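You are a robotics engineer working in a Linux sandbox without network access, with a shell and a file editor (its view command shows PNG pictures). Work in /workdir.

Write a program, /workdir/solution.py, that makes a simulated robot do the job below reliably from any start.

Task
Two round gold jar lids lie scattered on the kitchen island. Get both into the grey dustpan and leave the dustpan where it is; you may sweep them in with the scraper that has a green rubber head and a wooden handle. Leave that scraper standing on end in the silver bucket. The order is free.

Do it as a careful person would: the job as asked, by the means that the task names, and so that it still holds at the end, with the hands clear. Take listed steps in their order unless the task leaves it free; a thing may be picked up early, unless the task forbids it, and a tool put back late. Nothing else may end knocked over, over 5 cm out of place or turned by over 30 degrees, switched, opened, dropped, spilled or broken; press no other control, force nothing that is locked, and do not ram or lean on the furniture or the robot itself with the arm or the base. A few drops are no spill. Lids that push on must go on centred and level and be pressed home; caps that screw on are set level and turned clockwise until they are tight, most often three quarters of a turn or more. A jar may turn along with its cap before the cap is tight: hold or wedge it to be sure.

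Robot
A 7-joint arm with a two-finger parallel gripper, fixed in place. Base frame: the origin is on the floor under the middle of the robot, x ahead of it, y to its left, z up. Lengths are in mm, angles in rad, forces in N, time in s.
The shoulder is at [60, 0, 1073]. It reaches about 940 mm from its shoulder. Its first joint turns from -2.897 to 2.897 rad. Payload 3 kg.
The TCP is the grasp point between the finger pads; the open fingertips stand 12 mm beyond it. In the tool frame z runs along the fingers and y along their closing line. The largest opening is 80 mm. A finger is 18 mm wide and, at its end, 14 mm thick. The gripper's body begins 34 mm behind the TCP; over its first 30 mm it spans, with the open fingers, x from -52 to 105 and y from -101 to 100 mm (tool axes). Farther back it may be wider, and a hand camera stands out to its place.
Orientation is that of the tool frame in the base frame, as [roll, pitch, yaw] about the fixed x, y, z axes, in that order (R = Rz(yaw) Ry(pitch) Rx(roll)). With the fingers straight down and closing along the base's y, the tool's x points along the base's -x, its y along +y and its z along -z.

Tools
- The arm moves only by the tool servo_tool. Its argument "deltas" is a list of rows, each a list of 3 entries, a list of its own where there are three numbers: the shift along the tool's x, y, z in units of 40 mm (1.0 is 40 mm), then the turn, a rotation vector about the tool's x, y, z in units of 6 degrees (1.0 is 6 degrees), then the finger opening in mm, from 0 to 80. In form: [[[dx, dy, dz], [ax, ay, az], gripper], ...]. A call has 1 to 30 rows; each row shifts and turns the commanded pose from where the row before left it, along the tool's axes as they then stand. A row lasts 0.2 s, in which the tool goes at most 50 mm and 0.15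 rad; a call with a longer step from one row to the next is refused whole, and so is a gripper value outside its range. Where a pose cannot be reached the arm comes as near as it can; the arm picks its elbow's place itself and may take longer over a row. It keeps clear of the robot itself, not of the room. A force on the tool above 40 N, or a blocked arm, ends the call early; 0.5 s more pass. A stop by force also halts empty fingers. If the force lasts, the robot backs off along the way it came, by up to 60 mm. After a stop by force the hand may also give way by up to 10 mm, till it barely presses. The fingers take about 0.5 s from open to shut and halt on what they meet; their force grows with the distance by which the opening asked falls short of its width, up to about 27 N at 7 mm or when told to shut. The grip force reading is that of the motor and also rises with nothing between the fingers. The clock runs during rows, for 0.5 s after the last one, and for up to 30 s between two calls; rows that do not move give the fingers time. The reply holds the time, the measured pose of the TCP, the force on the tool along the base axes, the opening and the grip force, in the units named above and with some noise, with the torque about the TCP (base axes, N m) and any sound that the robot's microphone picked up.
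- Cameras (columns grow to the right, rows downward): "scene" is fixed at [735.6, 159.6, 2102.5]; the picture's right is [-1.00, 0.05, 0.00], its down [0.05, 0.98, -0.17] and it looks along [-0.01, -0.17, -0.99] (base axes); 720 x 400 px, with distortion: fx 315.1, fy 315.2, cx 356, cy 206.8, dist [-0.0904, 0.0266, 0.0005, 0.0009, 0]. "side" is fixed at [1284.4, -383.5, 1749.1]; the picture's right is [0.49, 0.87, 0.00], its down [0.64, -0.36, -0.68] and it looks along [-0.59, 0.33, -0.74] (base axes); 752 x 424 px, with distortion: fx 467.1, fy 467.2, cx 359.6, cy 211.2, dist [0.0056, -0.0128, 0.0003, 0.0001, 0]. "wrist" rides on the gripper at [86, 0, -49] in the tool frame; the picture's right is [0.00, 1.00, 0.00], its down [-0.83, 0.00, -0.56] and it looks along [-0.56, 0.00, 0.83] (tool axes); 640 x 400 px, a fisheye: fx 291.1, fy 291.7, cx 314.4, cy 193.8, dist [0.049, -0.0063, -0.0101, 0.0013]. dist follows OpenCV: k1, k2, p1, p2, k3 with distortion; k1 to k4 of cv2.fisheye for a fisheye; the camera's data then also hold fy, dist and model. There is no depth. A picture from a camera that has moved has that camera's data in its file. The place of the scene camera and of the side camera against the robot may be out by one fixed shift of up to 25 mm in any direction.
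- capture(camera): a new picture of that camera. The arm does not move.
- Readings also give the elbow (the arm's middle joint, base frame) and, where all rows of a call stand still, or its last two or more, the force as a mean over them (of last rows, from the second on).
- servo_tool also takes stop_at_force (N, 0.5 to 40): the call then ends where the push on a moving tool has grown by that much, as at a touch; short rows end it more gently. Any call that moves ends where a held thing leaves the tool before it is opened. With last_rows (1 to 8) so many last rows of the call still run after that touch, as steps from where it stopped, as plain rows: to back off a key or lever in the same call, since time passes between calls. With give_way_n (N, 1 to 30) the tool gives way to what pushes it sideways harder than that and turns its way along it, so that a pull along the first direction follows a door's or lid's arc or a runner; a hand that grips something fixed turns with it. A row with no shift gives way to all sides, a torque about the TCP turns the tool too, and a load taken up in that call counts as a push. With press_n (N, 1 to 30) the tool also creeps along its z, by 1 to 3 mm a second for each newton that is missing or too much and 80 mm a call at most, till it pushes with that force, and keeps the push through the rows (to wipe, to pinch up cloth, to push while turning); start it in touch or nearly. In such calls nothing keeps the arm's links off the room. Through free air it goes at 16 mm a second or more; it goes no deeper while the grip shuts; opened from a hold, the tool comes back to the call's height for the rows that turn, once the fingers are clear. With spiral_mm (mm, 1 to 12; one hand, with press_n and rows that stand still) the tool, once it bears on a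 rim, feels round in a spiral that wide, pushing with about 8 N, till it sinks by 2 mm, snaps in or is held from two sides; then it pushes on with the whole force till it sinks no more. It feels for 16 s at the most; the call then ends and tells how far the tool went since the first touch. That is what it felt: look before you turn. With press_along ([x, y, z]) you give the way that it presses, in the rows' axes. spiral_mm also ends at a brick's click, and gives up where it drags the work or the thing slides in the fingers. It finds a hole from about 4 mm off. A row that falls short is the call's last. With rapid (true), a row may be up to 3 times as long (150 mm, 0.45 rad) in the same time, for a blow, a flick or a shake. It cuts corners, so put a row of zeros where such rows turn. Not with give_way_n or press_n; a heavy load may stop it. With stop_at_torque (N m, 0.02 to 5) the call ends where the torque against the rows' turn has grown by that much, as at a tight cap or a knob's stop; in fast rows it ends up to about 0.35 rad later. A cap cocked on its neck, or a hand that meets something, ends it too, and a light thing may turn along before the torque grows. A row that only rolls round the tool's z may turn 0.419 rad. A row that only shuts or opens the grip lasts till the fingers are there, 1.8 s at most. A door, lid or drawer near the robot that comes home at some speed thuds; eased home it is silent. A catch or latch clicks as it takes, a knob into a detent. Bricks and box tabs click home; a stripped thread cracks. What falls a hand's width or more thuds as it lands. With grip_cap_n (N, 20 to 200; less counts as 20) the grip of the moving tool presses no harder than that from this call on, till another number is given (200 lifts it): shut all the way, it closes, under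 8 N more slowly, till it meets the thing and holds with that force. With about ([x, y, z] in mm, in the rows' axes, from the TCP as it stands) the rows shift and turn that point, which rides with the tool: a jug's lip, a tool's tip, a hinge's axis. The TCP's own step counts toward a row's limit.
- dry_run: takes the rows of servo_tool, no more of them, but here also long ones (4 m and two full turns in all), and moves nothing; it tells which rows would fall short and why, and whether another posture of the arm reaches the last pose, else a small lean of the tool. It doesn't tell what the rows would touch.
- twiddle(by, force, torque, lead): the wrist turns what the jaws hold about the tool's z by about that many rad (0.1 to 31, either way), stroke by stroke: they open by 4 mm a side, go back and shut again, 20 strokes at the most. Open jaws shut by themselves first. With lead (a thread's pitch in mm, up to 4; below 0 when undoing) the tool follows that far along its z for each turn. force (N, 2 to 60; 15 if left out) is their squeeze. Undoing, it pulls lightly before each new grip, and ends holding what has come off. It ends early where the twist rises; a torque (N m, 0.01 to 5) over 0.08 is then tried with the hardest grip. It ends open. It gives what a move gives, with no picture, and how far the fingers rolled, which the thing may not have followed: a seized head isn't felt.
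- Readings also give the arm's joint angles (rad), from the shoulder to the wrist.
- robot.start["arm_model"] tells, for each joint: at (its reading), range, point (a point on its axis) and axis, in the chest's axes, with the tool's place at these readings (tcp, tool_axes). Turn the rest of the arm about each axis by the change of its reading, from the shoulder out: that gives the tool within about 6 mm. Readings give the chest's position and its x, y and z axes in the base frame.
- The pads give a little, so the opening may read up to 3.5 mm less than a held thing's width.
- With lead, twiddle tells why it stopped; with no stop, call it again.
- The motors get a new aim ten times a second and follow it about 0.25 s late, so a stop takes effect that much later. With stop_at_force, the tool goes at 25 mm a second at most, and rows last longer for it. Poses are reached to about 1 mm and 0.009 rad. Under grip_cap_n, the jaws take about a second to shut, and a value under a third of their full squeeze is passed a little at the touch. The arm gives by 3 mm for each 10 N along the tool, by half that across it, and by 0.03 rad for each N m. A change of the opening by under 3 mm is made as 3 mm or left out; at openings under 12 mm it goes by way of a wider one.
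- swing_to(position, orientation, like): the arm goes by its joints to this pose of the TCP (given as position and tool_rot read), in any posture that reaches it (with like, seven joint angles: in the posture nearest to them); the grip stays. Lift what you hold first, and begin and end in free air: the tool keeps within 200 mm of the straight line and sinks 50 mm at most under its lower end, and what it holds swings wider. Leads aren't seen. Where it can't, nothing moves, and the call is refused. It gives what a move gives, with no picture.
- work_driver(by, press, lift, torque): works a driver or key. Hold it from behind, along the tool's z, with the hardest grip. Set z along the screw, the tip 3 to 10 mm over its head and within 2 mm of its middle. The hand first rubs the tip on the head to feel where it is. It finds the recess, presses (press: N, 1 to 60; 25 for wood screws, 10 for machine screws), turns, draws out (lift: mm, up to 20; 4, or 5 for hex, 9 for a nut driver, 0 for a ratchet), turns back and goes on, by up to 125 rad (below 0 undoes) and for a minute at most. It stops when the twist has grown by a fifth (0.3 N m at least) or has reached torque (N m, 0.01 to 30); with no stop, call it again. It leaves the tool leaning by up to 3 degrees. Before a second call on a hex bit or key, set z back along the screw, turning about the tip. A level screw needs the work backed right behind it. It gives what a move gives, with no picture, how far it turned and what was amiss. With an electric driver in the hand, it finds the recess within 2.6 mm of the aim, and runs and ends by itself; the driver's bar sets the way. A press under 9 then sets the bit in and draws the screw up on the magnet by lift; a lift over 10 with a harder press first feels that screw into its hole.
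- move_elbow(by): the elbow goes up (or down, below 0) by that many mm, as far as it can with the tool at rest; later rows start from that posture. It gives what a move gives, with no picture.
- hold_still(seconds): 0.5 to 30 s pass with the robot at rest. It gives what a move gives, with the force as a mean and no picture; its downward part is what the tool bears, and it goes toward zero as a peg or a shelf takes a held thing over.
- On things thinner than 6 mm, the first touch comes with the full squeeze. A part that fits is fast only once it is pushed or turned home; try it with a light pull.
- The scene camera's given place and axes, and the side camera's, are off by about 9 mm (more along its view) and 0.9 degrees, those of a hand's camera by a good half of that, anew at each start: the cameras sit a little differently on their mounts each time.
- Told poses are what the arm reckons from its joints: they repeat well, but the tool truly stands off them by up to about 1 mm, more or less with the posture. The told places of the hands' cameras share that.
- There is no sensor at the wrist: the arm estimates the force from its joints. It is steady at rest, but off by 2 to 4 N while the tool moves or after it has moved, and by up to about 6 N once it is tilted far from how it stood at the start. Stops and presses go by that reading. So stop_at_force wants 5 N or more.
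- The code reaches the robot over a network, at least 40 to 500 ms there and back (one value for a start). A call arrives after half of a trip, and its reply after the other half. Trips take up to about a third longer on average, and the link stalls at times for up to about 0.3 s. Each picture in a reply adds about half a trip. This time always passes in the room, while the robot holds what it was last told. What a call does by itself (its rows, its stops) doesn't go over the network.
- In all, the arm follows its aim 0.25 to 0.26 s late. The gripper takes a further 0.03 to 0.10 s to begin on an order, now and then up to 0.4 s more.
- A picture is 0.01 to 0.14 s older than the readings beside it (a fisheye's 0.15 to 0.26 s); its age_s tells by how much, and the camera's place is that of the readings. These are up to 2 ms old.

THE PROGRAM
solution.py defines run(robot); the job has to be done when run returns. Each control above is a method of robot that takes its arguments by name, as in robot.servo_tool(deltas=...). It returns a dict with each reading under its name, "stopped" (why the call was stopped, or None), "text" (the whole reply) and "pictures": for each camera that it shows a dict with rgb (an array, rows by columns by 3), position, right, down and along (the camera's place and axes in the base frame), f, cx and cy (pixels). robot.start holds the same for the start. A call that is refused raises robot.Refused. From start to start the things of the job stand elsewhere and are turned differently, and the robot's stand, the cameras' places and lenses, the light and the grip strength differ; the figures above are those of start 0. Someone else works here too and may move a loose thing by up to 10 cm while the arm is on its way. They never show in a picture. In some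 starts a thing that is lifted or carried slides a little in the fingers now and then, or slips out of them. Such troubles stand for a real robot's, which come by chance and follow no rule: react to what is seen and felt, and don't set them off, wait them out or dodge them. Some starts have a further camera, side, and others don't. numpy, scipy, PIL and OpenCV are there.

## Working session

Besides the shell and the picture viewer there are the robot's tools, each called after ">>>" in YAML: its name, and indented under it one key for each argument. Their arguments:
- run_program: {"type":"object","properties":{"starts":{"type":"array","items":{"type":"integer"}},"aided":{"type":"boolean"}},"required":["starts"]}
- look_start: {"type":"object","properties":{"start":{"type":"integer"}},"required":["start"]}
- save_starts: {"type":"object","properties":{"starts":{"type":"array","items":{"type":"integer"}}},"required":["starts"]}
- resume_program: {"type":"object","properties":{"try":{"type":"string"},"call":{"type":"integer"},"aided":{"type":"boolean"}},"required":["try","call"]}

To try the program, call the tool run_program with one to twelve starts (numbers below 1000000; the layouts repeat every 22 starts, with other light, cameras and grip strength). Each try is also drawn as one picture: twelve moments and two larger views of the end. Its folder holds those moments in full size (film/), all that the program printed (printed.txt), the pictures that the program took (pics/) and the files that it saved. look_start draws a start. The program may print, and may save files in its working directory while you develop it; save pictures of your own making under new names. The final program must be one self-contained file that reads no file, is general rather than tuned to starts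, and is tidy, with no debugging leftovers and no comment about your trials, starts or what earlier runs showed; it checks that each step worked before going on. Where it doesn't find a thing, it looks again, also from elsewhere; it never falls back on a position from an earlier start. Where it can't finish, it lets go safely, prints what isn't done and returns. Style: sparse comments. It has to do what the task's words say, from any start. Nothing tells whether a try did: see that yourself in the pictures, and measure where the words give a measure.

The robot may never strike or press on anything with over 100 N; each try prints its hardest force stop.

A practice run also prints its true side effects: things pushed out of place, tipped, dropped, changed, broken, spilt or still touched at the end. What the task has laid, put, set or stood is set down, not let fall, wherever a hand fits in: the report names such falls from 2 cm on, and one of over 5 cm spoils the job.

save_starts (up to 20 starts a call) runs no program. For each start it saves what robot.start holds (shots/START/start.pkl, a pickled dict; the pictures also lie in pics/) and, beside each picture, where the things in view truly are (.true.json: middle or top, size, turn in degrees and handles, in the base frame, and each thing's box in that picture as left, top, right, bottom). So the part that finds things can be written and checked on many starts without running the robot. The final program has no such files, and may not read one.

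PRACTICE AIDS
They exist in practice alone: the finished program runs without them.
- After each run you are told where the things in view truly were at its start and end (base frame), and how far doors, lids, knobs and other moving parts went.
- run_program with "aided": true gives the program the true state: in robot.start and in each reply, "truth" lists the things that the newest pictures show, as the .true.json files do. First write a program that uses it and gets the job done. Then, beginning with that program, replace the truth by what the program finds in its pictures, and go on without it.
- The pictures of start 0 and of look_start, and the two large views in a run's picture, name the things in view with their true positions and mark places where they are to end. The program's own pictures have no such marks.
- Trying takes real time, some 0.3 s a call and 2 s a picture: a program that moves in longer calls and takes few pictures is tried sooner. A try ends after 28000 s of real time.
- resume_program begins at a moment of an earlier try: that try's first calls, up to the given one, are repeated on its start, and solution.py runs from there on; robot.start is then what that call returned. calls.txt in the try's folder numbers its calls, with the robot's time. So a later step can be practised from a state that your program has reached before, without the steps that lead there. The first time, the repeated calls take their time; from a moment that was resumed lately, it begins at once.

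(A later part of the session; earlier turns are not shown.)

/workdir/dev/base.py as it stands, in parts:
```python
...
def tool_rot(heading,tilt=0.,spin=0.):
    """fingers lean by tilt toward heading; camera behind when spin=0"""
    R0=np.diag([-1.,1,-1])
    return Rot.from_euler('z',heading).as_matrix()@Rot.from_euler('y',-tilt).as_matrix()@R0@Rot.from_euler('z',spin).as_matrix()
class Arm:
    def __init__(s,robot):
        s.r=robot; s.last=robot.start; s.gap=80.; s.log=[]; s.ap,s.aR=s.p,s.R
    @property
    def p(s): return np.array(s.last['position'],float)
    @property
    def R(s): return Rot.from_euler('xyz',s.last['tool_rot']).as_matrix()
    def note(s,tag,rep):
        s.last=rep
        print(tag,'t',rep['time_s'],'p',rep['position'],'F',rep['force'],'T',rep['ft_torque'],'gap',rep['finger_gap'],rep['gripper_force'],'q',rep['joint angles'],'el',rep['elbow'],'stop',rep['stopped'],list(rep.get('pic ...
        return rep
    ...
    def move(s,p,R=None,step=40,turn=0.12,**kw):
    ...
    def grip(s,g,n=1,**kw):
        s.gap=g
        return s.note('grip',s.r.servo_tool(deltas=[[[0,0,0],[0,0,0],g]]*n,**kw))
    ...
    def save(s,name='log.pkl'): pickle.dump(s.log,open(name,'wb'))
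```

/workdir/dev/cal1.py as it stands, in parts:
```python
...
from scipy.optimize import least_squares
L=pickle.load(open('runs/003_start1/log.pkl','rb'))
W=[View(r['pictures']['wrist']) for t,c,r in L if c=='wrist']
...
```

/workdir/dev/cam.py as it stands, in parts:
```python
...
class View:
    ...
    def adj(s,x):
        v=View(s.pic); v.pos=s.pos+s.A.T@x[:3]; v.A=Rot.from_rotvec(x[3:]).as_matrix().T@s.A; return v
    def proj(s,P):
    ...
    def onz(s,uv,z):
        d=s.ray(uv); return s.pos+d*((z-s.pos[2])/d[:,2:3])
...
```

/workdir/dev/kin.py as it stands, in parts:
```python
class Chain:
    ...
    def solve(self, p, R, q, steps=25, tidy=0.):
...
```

View /workdir/dev/m1.png

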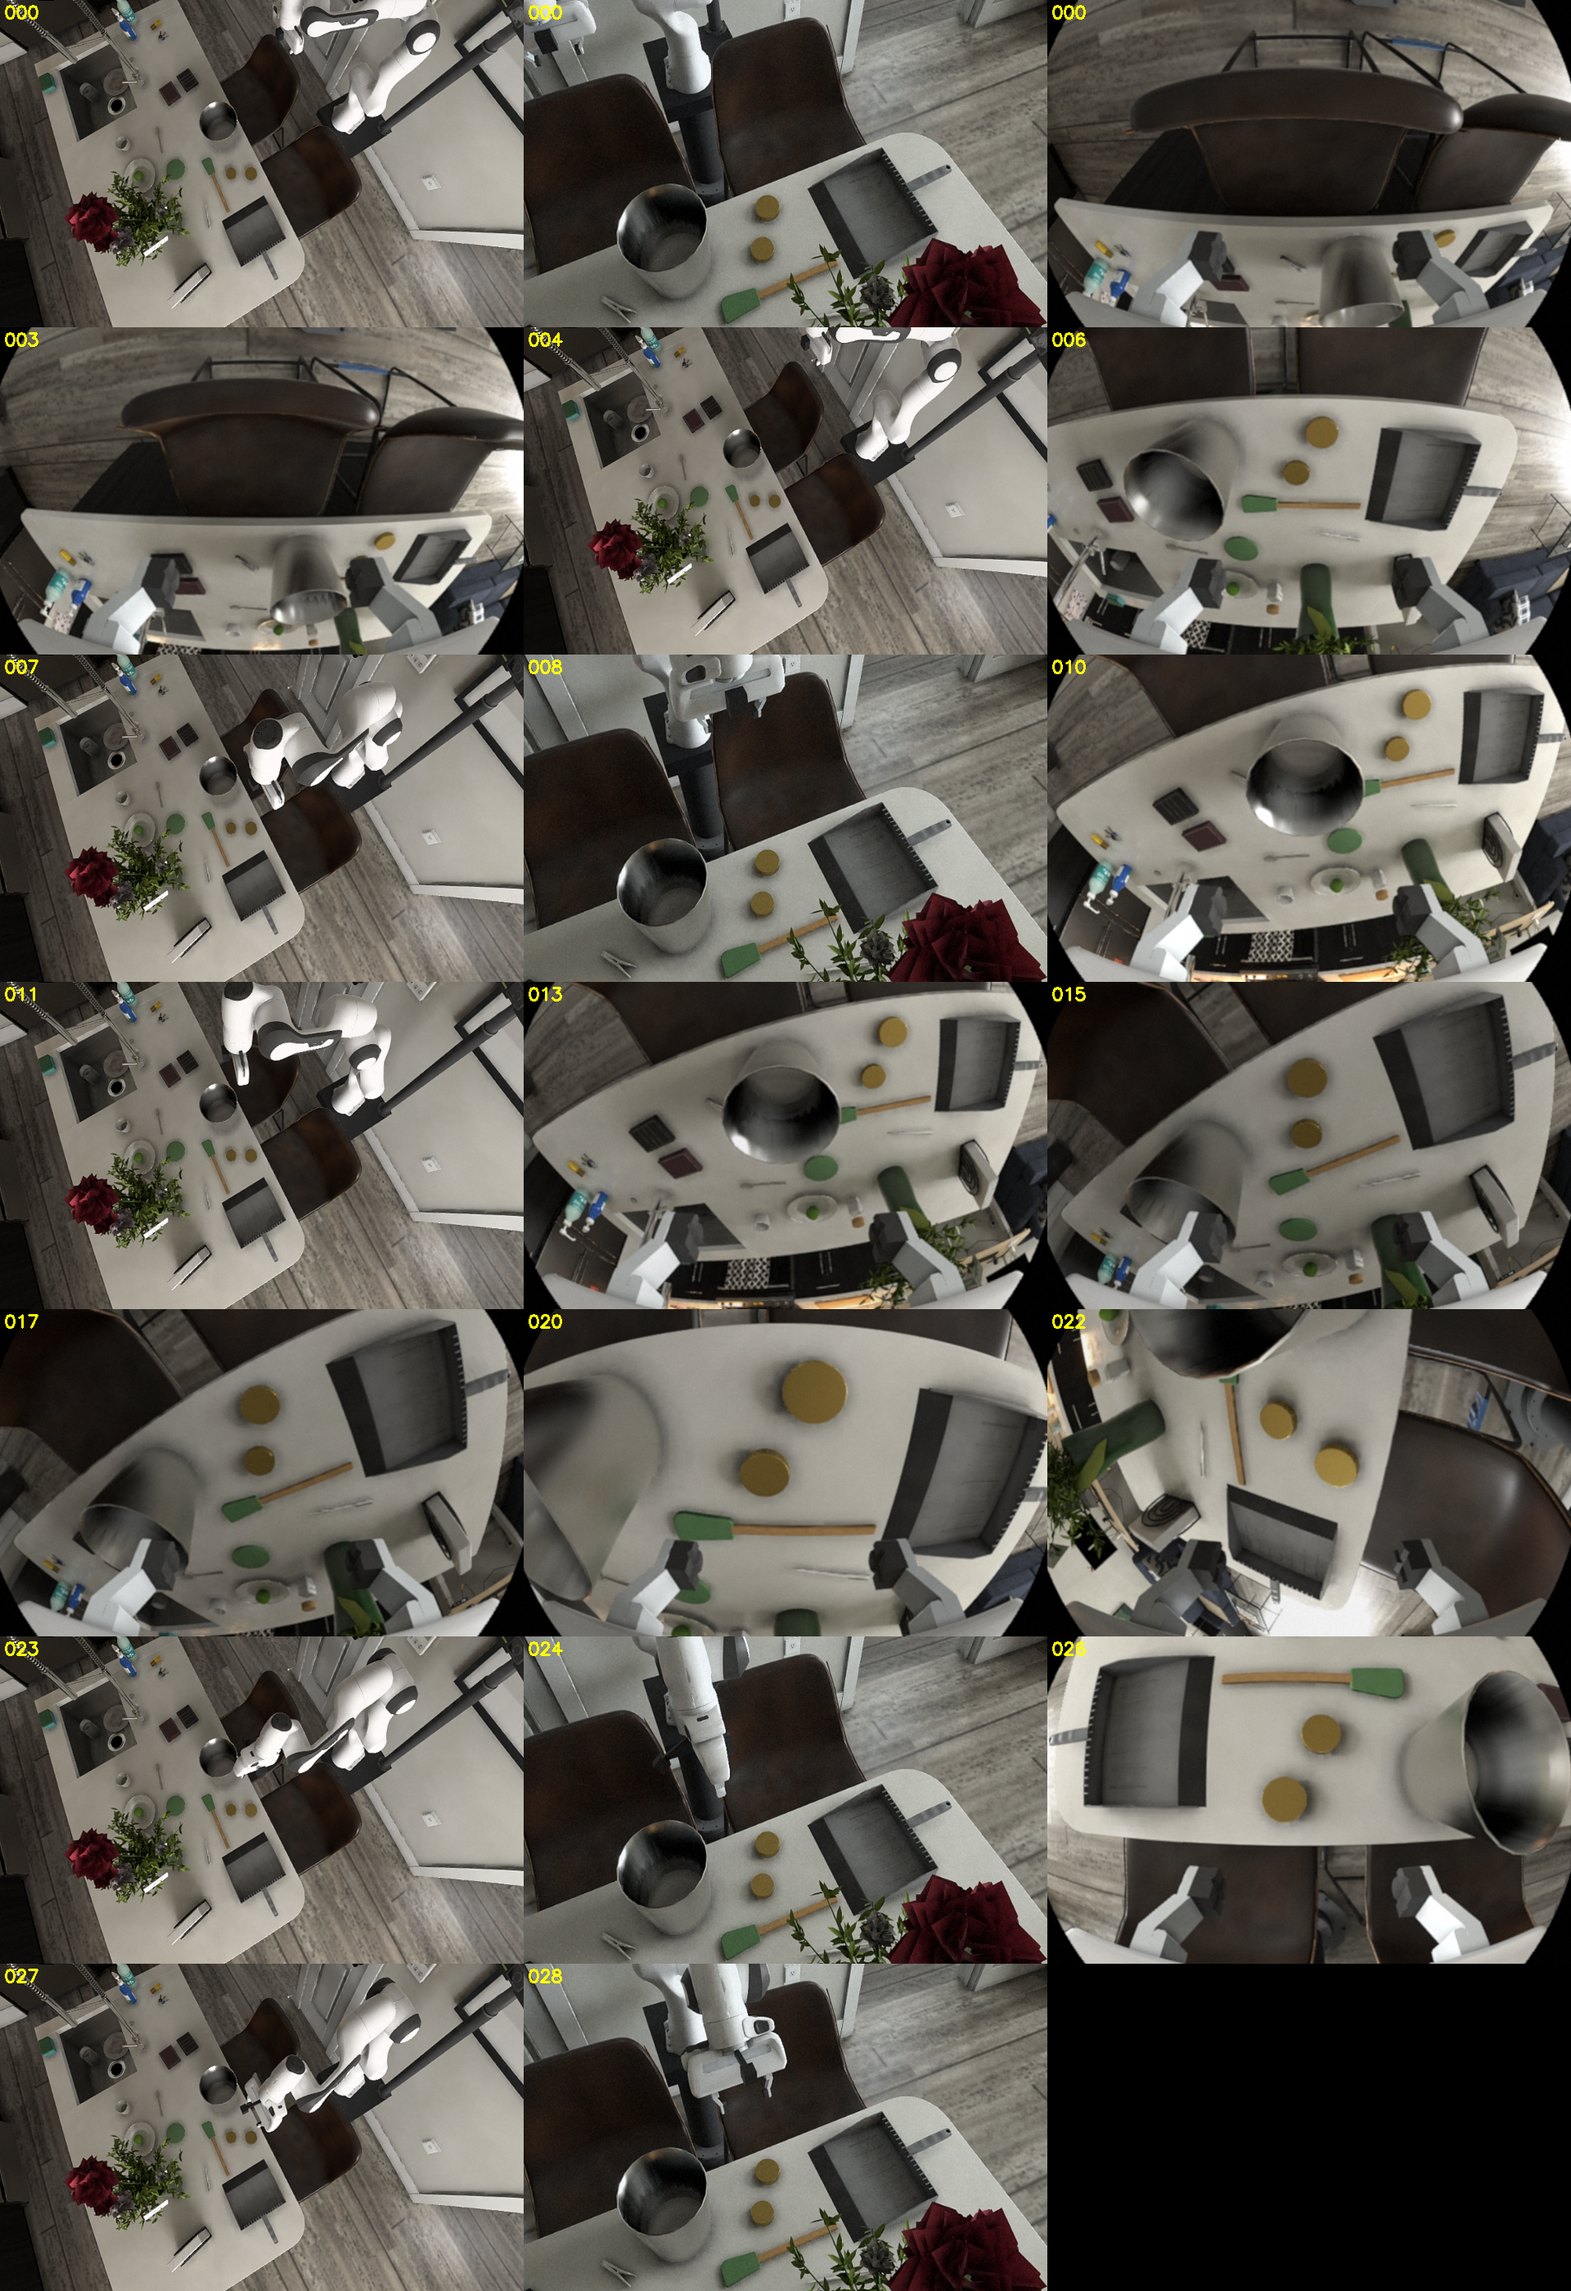

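```bash
cd /workdir; cat >> dev/cam.py <<'E'
def chroma(rgb,s=0.8):
    im=cv2.GaussianBlur(rgb.astype(np.float32),(0,0),s)+4
    g=im.mean(2); px=im[(g>np.percentile(g,55))&(im.max(2)<245)]; n=np.log(im/np.median(px/px[:,1:2],0))
    return n[...,0]-n[...,1],n[...,2]-n[...,1],n[...,1]
E
cat > dev/cal2.py <<'E'
import sys; sys.path.insert(0,'dev')
from cam import *
import pickle,glob,re
from scipy.optimize import least_squares
out={}
for d in sorted(glob.glob('runs/005_start*')):
    L=pickle.load(open(d+'/log.pkl','rb')); st=int(d.split('start')[1])
    W=[View(r['pictures']['wrist']) for t,c,r in L if c=='wrist']
    T={t['name']:t for t in L[-1][2]['truth']}
    lids=[(np.array(T[n]['centre'][:2]),T[n]['size'][0]/2) for n in ('salsa jar lid','pesto jar lid')]
    obs=[]
    for k,v in enumerate(W):
        a,b,g=chroma(v.rgb,0.6); m=((a>0.07)&(b<-0.32)&(b<-2.2*a)).astype(np.uint8)
        for c in cv2.findContours(m,cv2.RETR_EXTERNAL,cv2.CHAIN_APPROX_NONE)[0]:
            if cv2.contourArea(c)<200: continue
            c=c[:,0]; P=v.onz(c,922.5)[:,:2].astype(np.float32); M=cv2.moments(P)
            if M['m00']<100: continue
            ce=np.array([M['m10'],M['m01']])/M['m00']; sol=cv2.contourArea(P)/cv2.contourArea(cv2.convexHull(P))
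            for t,r in lids:
                if np.linalg.norm(ce-t)<25 and sol>0.95 and c.min()>1 and c[:,1].max()<265: obs.append((k,c,t))
    def res(x):
        o=[]
        for k,c,t in obs:
            P=W[k].adj(x).onz(c,922.5)[:,:2]; a=P; b=np.roll(P,-1,0); cr=a[:,0]*b[:,1]-a[:,1]*b[:,0]; o+=list(((a+b)*cr[:,None]).sum(0)/(3*cr.sum())-t)
        return np.r_[o,x[:3]/20,x[3:]/0.015]
    r=least_squares(res,np.zeros(6),x_scale=[1,1,1,.003,.003,.003],loss='soft_l1'); e=res(r.x)[:-6]
    print(st,len(obs),r.x[:3],np.degrees(r.x[3:]),'rms',e.std().round(2),'before',np.sqrt((res(np.zeros(6))[:-6]**2).mean()).round(2))
    out[st]=r.x
    if st in(1,8):
        ps=re.findall(r'swing t \S+ p \[(.*?)\]',open(d+'/printed.txt').read())
        for v in W[-4:]:
            p=min((np.array(eval(q)) for q in ps),key=lambda p:abs(np.linalg.norm(p-v.pos)-99)+1e3*(abs((v.A@(p-v.pos))[0])>3)+abs((v.A@(p-v.pos))[1]-44)); print('    tcp in cam',v.A@(p-v.pos))
pickle.dump(out,open('dev/cal2.pkl','wb'))
E
python3 dev/cal2.py
```

```text
0 16 [-3.7  -1.11 -5.54] [-0.22  0.14 -0.32] rms 0.41 before 2.32
1 15 [ -2.19  -1.91 -10.01] [-0.54  0.55 -0.  ] rms 0.64 before 1.82
    tcp in cam [ 0.02 43.2  88.45]
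    tcp in cam [-0.27 42.93 88.37]
    tcp in cam [ 0.79 43.98 88.26]
    tcp in cam [ 0.14 44.38 88.74]
13 16 [ 4.23 -0.29  6.13] [-0.27  0.45  0.55] rms 0.58 before 6.04
17 18 [-1.52 -6.34  5.97] [-0.56 -0.03  0.17] rms 0.49 before 2.52
3 15 [-6.48 -0.53  2.83] [-0.36 -0.1  -0.25] rms 0.91 before 5.68
6 17 [ 0.62  2.93 -6.39] [-0.34  0.14 -0.09] rms 0.48 before 3.83
7 18 [-1.26 -1.89  6.83] [-0.14  0.82  0.31] rms 0.36 before 5.55
8 16 [-2.02 -1.68 -4.  ] [-0.32  0.03 -0.03] rms 0.77 before 1.51
    tcp in cam [ 0.56 41.81 87.66]
    tcp in cam [ 0.3  43.52 87.76]
    tcp in cam [ 0.4  44.21 88.62]
    tcp in cam [-0.23 44.24 88.43]
```

```bash
cd /workdir; cat > dev/cal3.py <<'E'
import sys; sys.path.insert(0,'dev')
from cam import *
import pickle,glob
cal=pickle.load(open('dev/cal2.pkl','rb'))
A0=np.array([[0,1,0],[-0.8274,0,-0.5616],[-0.5616,0,0.8274]]); C0=np.array([85.8,0,-48.6])
acc=[]
for st,x in cal.items():
    L=pickle.load(open(f'runs/005_start{st}/log.pkl','rb'))
    pic=dict([r for t,c,r in L if c=='wrist'][1]['pictures']['wrist']); pic.update(position=C0,right=A0[0],down=A0[1],along=A0[2])
    v=View(pic).adj(x)
    Y,Z=np.meshgrid(np.arange(-80,80,0.125),np.arange(20,-45,-0.125))
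    uv=v.proj(np.stack([np.full_like(Y,9),Y,Z],-1)).astype(np.float32)
    acc.append(cv2.remap(v.rgb,uv[...,0],uv[...,1],cv2.INTER_CUBIC))
def grid(im):
    im=im.copy()
    for y in range(-80,80,10): cv2.line(im,((y+80)*8,0),((y+80)*8,520),(255,0,0),1); cv2.putText(im,str(y),((y+80)*8+2,12),0,0.4,(255,255,0))
    for z in range(20,-45,-10): cv2.line(im,(0,(20-z)*8),(1280,(20-z)*8),(255,0,0),1); cv2.putText(im,str(z),(640,(20-z)*8-2),0,0.4,(255,255,0))
    return im
cv2.imwrite('dev/m1.png',np.vstack([grid(np.mean(acc,0).astype(np.uint8)),grid(acc[2])])[...,::-1])
E
python3 dev/cal3.py
```

```text
(no output)
```

View /workdir/dev/m1.png

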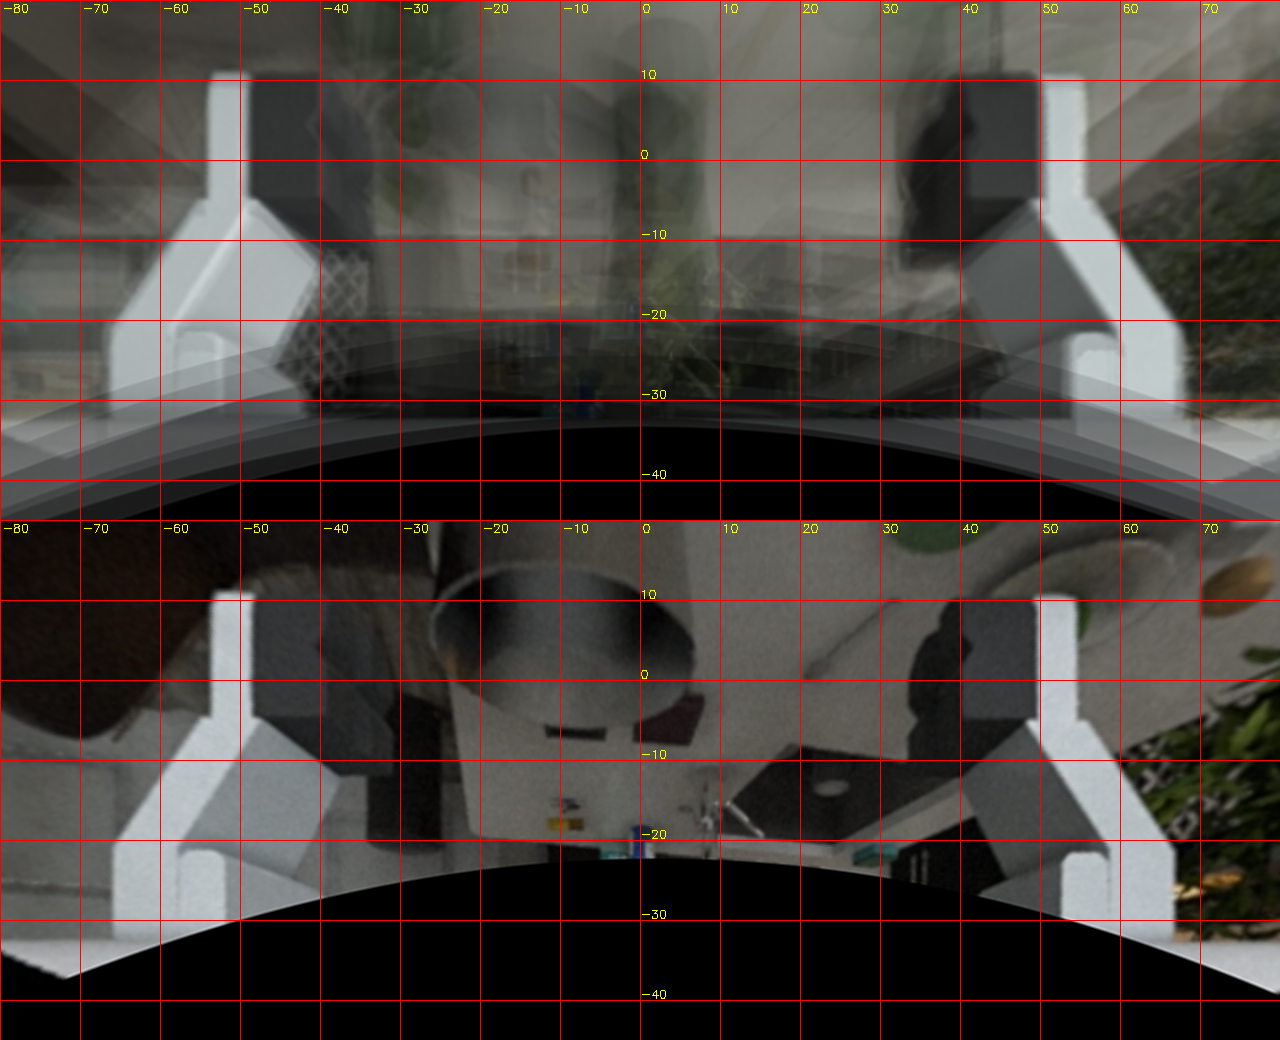

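```bash
cd /workdir; cat > dev/shape.py <<'E'
import sys; sys.path.insert(0,'dev')
from cam import *
import pickle,glob
cal=pickle.load(open('dev/cal2.pkl','rb'))
def views(st): return [View(r['pictures']['wrist']).adj(cal[st]) for t,c,r in pickle.load(open(f'runs/005_start{st}/log.pkl','rb')) if c=='wrist']
def ortho(v,c,yaw,z,u0,u1,w0,w1,res=0.5,g=20):
    U,Wv=np.meshgrid(np.arange(u0,u1,res),np.arange(w1,w0,-res)); y=np.radians(yaw)
    P=np.stack([c[0]+U*np.cos(y)-Wv*np.sin(y),c[1]+U*np.sin(y)+Wv*np.cos(y),np.full_like(U,z)],-1); uv=v.proj(P).astype(np.float32)
    im=cv2.remap(v.rgb,uv[...,0],uv[...,1],cv2.INTER_CUBIC); im=np.clip(im*1.4,0,255).astype(np.uint8)
    for u in range(u0,u1,g):
        for w in range(w0,w1,g): cv2.circle(im,(int((u-u0)/res),int((w1-w)/res)),1,(255,0,0),-1)
        if u%40==0: cv2.putText(im,str(u),(int((u-u0)/res)-8,12),0,0.4,(255,255,0))
    for w in range(w0,w1,g): cv2.putText(im,str(w),(2,int((w1-w)/res)),0,0.4,(255,255,0))
    return im
V=views(1); V8=views(8)
x=cal[1]; V3=[View(r['pictures']['wrist']).adj(x) for t,c,r in pickle.load(open('runs/003_start1/log.pkl','rb')) if c=='wrist']
a=np.hstack([ortho(V8[-1],(920,-10),-91,924,-180,180,-40,40),ortho(V[-3],(815,333),-177,924,-180,180,-40,40)])
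b=np.hstack([ortho(V[0],(382,250),0,917,-180,180,-140,140),ortho(V[0],(382,250),0,970,-180,180,-140,140)])
c=np.hstack([ortho(V3[1],(382,250),0,917,-180,180,-140,140),ortho(V3[1],(382,250),0,970,-180,180,-140,140)])
cv2.imwrite('dev/m1.png',np.vstack([a,b,c])[...,::-1])
print(V[0].pos,V3[1].pos)
E
python3 dev/shape.py
```

```text
[ 357.97  228.41 1353.43] [ 408.16  248.61 1180.19]
```

View /workdir/dev/m1.png

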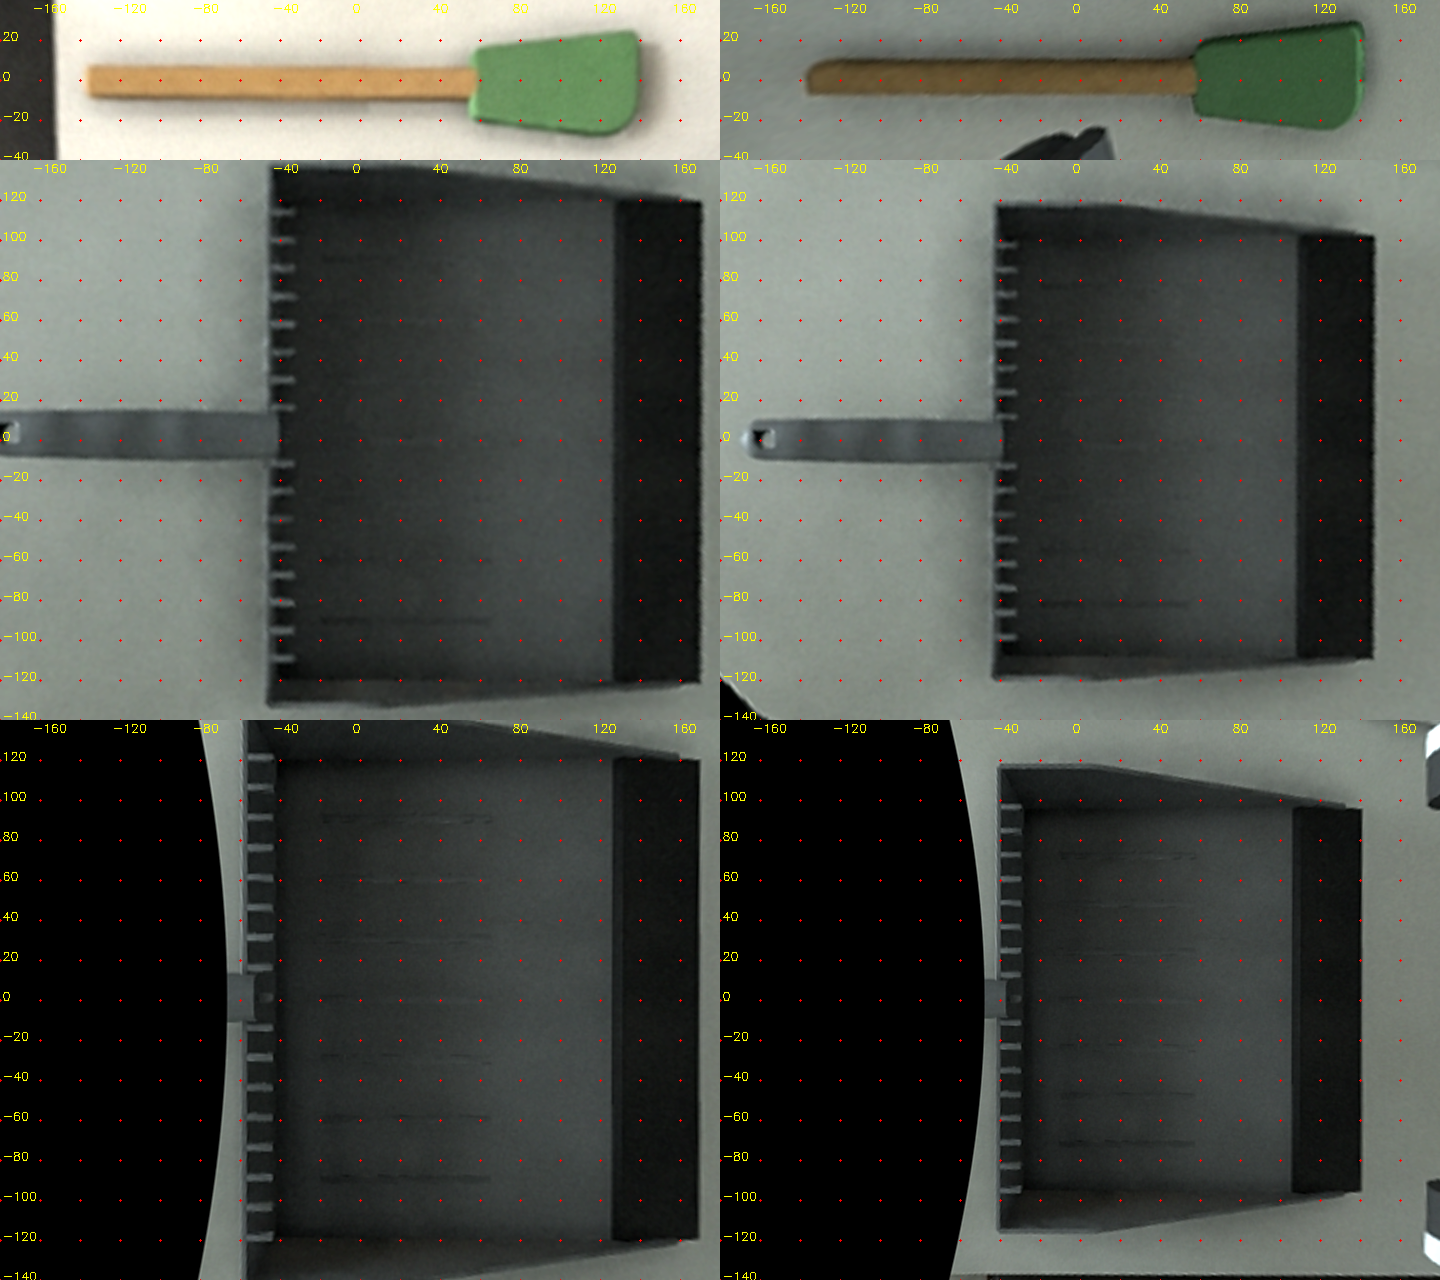

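```bash
cd /workdir; sed -i "s/        print(tag,'t'/        print(tag,'t'/; s/^class Arm:/LOG=open('log.txt','w')\nimport builtins\ndef print(*a): builtins.print(*a,file=LOG,flush=True)\nclass Arm:/" dev/base.py
cat dev/base.py dev/kin.py > solution.py; cat >> solution.py <<'E'
def run(robot):
    a=Arm(robot); ch=Chain(robot.start)
    T={t['name']:t for t in robot.start['truth']}
    def swing(p,R,spin=0):
        p=np.array(p,float); az=np.arctan2(p[1],p[0]-60)
        q,ok=ch.solve(p[None],R[None],np.array([az,0.3,0,1.7,0,1.0,spin]),tidy=0.5)
        try: rep=robot.swing_to(position=list(map(float,p)),orientation=Rot.from_matrix(R).as_euler('xyz').tolist(),like=q[0].tolist())
        except robot.Refused as e: print('refused',e); return
        a.note('swing',rep); a.ap,a.aR=p,R
    def shot(c='wrist'):
        time.sleep(0.3); r=a.shot(c); print('   ',[t for t in r['truth'] if t['name']=='bowl scraper'])
    s=T['bowl scraper']; y=np.radians(s['yaw']); d=np.array([np.cos(y),np.sin(y),0]); c=np.array(s['centre'])
    if d[0]<0: d=-d
    S=35; th=np.radians(30)
    g=c-(140-S)*d; g[2]=915+14.9+1.2; h=np.arctan2(d[1],d[0]); R=tool_rot(h,th)
    swing([480,220,1150],tool_rot(h,0.2))
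    swing(g+[-30,0,90],R); shot(); a.move(g+[0,0,25]); a.move(g,step=6,stop_at_force=5); shot()
    a.grip(0,n=2); shot()
    a.move(g+[0,0,60],step=10); shot(); a.note('hold',robot.hold_still(seconds=3)); shot()
    a.move([640,230,1230],step=25); shot()
    B=np.array([910,180,919.]); hb=np.arctan2(180,850); L=280-S
    swing([660,170,1290],tool_rot(hb,0.8,-1.57),-1.57); shot('side')
    Rb=tool_rot(hb,np.pi/2-th,-np.pi)
    swing([720,140,1370],Rb,-3.14); shot(); shot('side')
    a.move(B+[0,0,L+195],step=25); shot(); shot('side')
    a.move(B+[0,0,L+25],step=25); shot()
    a.move(B+[0,0,L-15],step=3,stop_at_force=5); shot()
    foot=a.ap-[0,0,L]
    for lean in (5,10,15,20,23):
        Q=Rot.from_rotvec(-np.radians(lean)*np.array([-np.sin(hb),np.cos(hb),0])).as_matrix()
        a.move(foot+Q@[0,0,L]+[0,0,1.5],Q@Rb,step=12)
    shot(); shot('side')
    a.grip(80,n=3); shot()
    a.move(a.ap-70*a.aR[:,2]+[0,0,30],step=15); shot(); shot('side')
    a.note('hold',robot.hold_still(seconds=20)); shot(); shot('side'); shot('scene')
    a.move([620,170,1300]); shot()
    if a.r.start['position'][1]>370:
        swing([560,300,1230],tool_rot(0.9,0.6,-1.57),-1.57)
        for z in (1230,1330):
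            a.move([580,350,z]); a.move([655,540,z],step=5,stop_at_force=5); shot('side'); shot('scene'); a.move([580,350,z])
    a.save()
E
```

```text
(no output)
```

>>> run_program:
  starts: [1,4]
  aided: true

```text
start 1: the program ran to its end; ended at 101 s after 56 calls; force stops 0; side effects: none; picture: runs/006_start1/film.png
truly, at the start (base frame, mm): salsa jar lid middle [670.0, 140.0, 922.0], turned -90.0 degrees; dustpan middle [382.0, 250.0, 947.0], turned 0.0 degrees; pesto jar lid middle [720.0, 230.0, 922.0], turned -90.0 degrees; bowl scraper middle [815.0, 333.0, 919.0], turned -177.0 degrees; napkin pack middle [390.0, 600.0, 997.0], turned -78.0 degrees; napkin holder middle [390.0, 600.0, 981.0], turned -78.0 degrees; bouquet middle [689.0, 592.0, 1227.0], turned -90.0 degrees; pen middle [620.0, 420.0, 919.0], turned -15.0 degrees; flower vase middle [670.0, 590.0, 1025.0], turned -90.0 degrees
truly, at the end (base frame, mm): salsa jar lid middle [670.0, 140.0, 922.0], turned -90.0 degrees; dustpan middle [382.0, 250.0, 947.0], turned 0.0 degrees; pesto jar lid middle [720.0, 230.0, 922.0], turned -90.0 degrees; bowl scraper middle [870.0, 173.0, 1036.0], turned -168.0 degrees; bouquet middle [695.0, 608.0, 1227.0], turned -90.0 degrees; flower vase middle [670.0, 590.0, 1025.0], turned -90.0 degrees; pen middle [620.0, 420.0, 919.0], turned -15.0 degrees
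truly, parts that move: bag clip jaw turns from 0 (shut) to 20 (open) degrees: -0 at the start, -0 to -0 on the way, -0 at the end

start 4: the program ran to its end; ended at 75 s after 44 calls; force stops 0; side effects: none; picture: runs/006_start4/film.png
truly, at the start (base frame, mm): salsa jar lid middle [670.0, 140.0, 922.0], turned -90.0 degrees; dustpan middle [382.0, 250.0, 947.0], turned 0.0 degrees; pesto jar lid middle [720.0, 230.0, 922.0], turned -90.0 degrees; bowl scraper middle [809.0, 335.0, 919.0], turned -5.0 degrees; ice bucket top [910.0, 180.0, 919.0], turned -90.0 degrees; napkin pack middle [390.0, 600.0, 997.0], turned -78.0 degrees; napkin holder middle [390.0, 600.0, 981.0], turned -78.0 degrees; bouquet middle [689.0, 592.0, 1227.0], turned -90.0 degrees; pen middle [620.0, 420.0, 919.0], turned -15.0 degrees; flower vase middle [670.0, 590.0, 1025.0], turned -90.0 degrees
truly, at the end (base frame, mm): salsa jar lid middle [670.0, 140.0, 922.0], turned -90.0 degrees; dustpan middle [382.0, 250.0, 947.0], turned 0.0 degrees; pesto jar lid middle [720.0, 230.0, 922.0], turned -90.0 degrees; bowl scraper middle [942.0, 189.0, 1090.0], turned 14.0 degrees; ice bucket top [904.0, 167.0, 919.0], turned -82.0 degrees; ice bucket middle [904.0, 167.0, 1000.0], turned -82.0 degrees; bouquet middle [689.0, 592.0, 1227.0], turned -90.0 degrees; pen middle [620.0, 420.0, 919.0], turned -15.0 degrees
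truly, parts that move: bag clip jaw turns from 0 (shut) to 20 (open) degrees: -0 at the start, -0 to -0 on the way, -0 at the end
```

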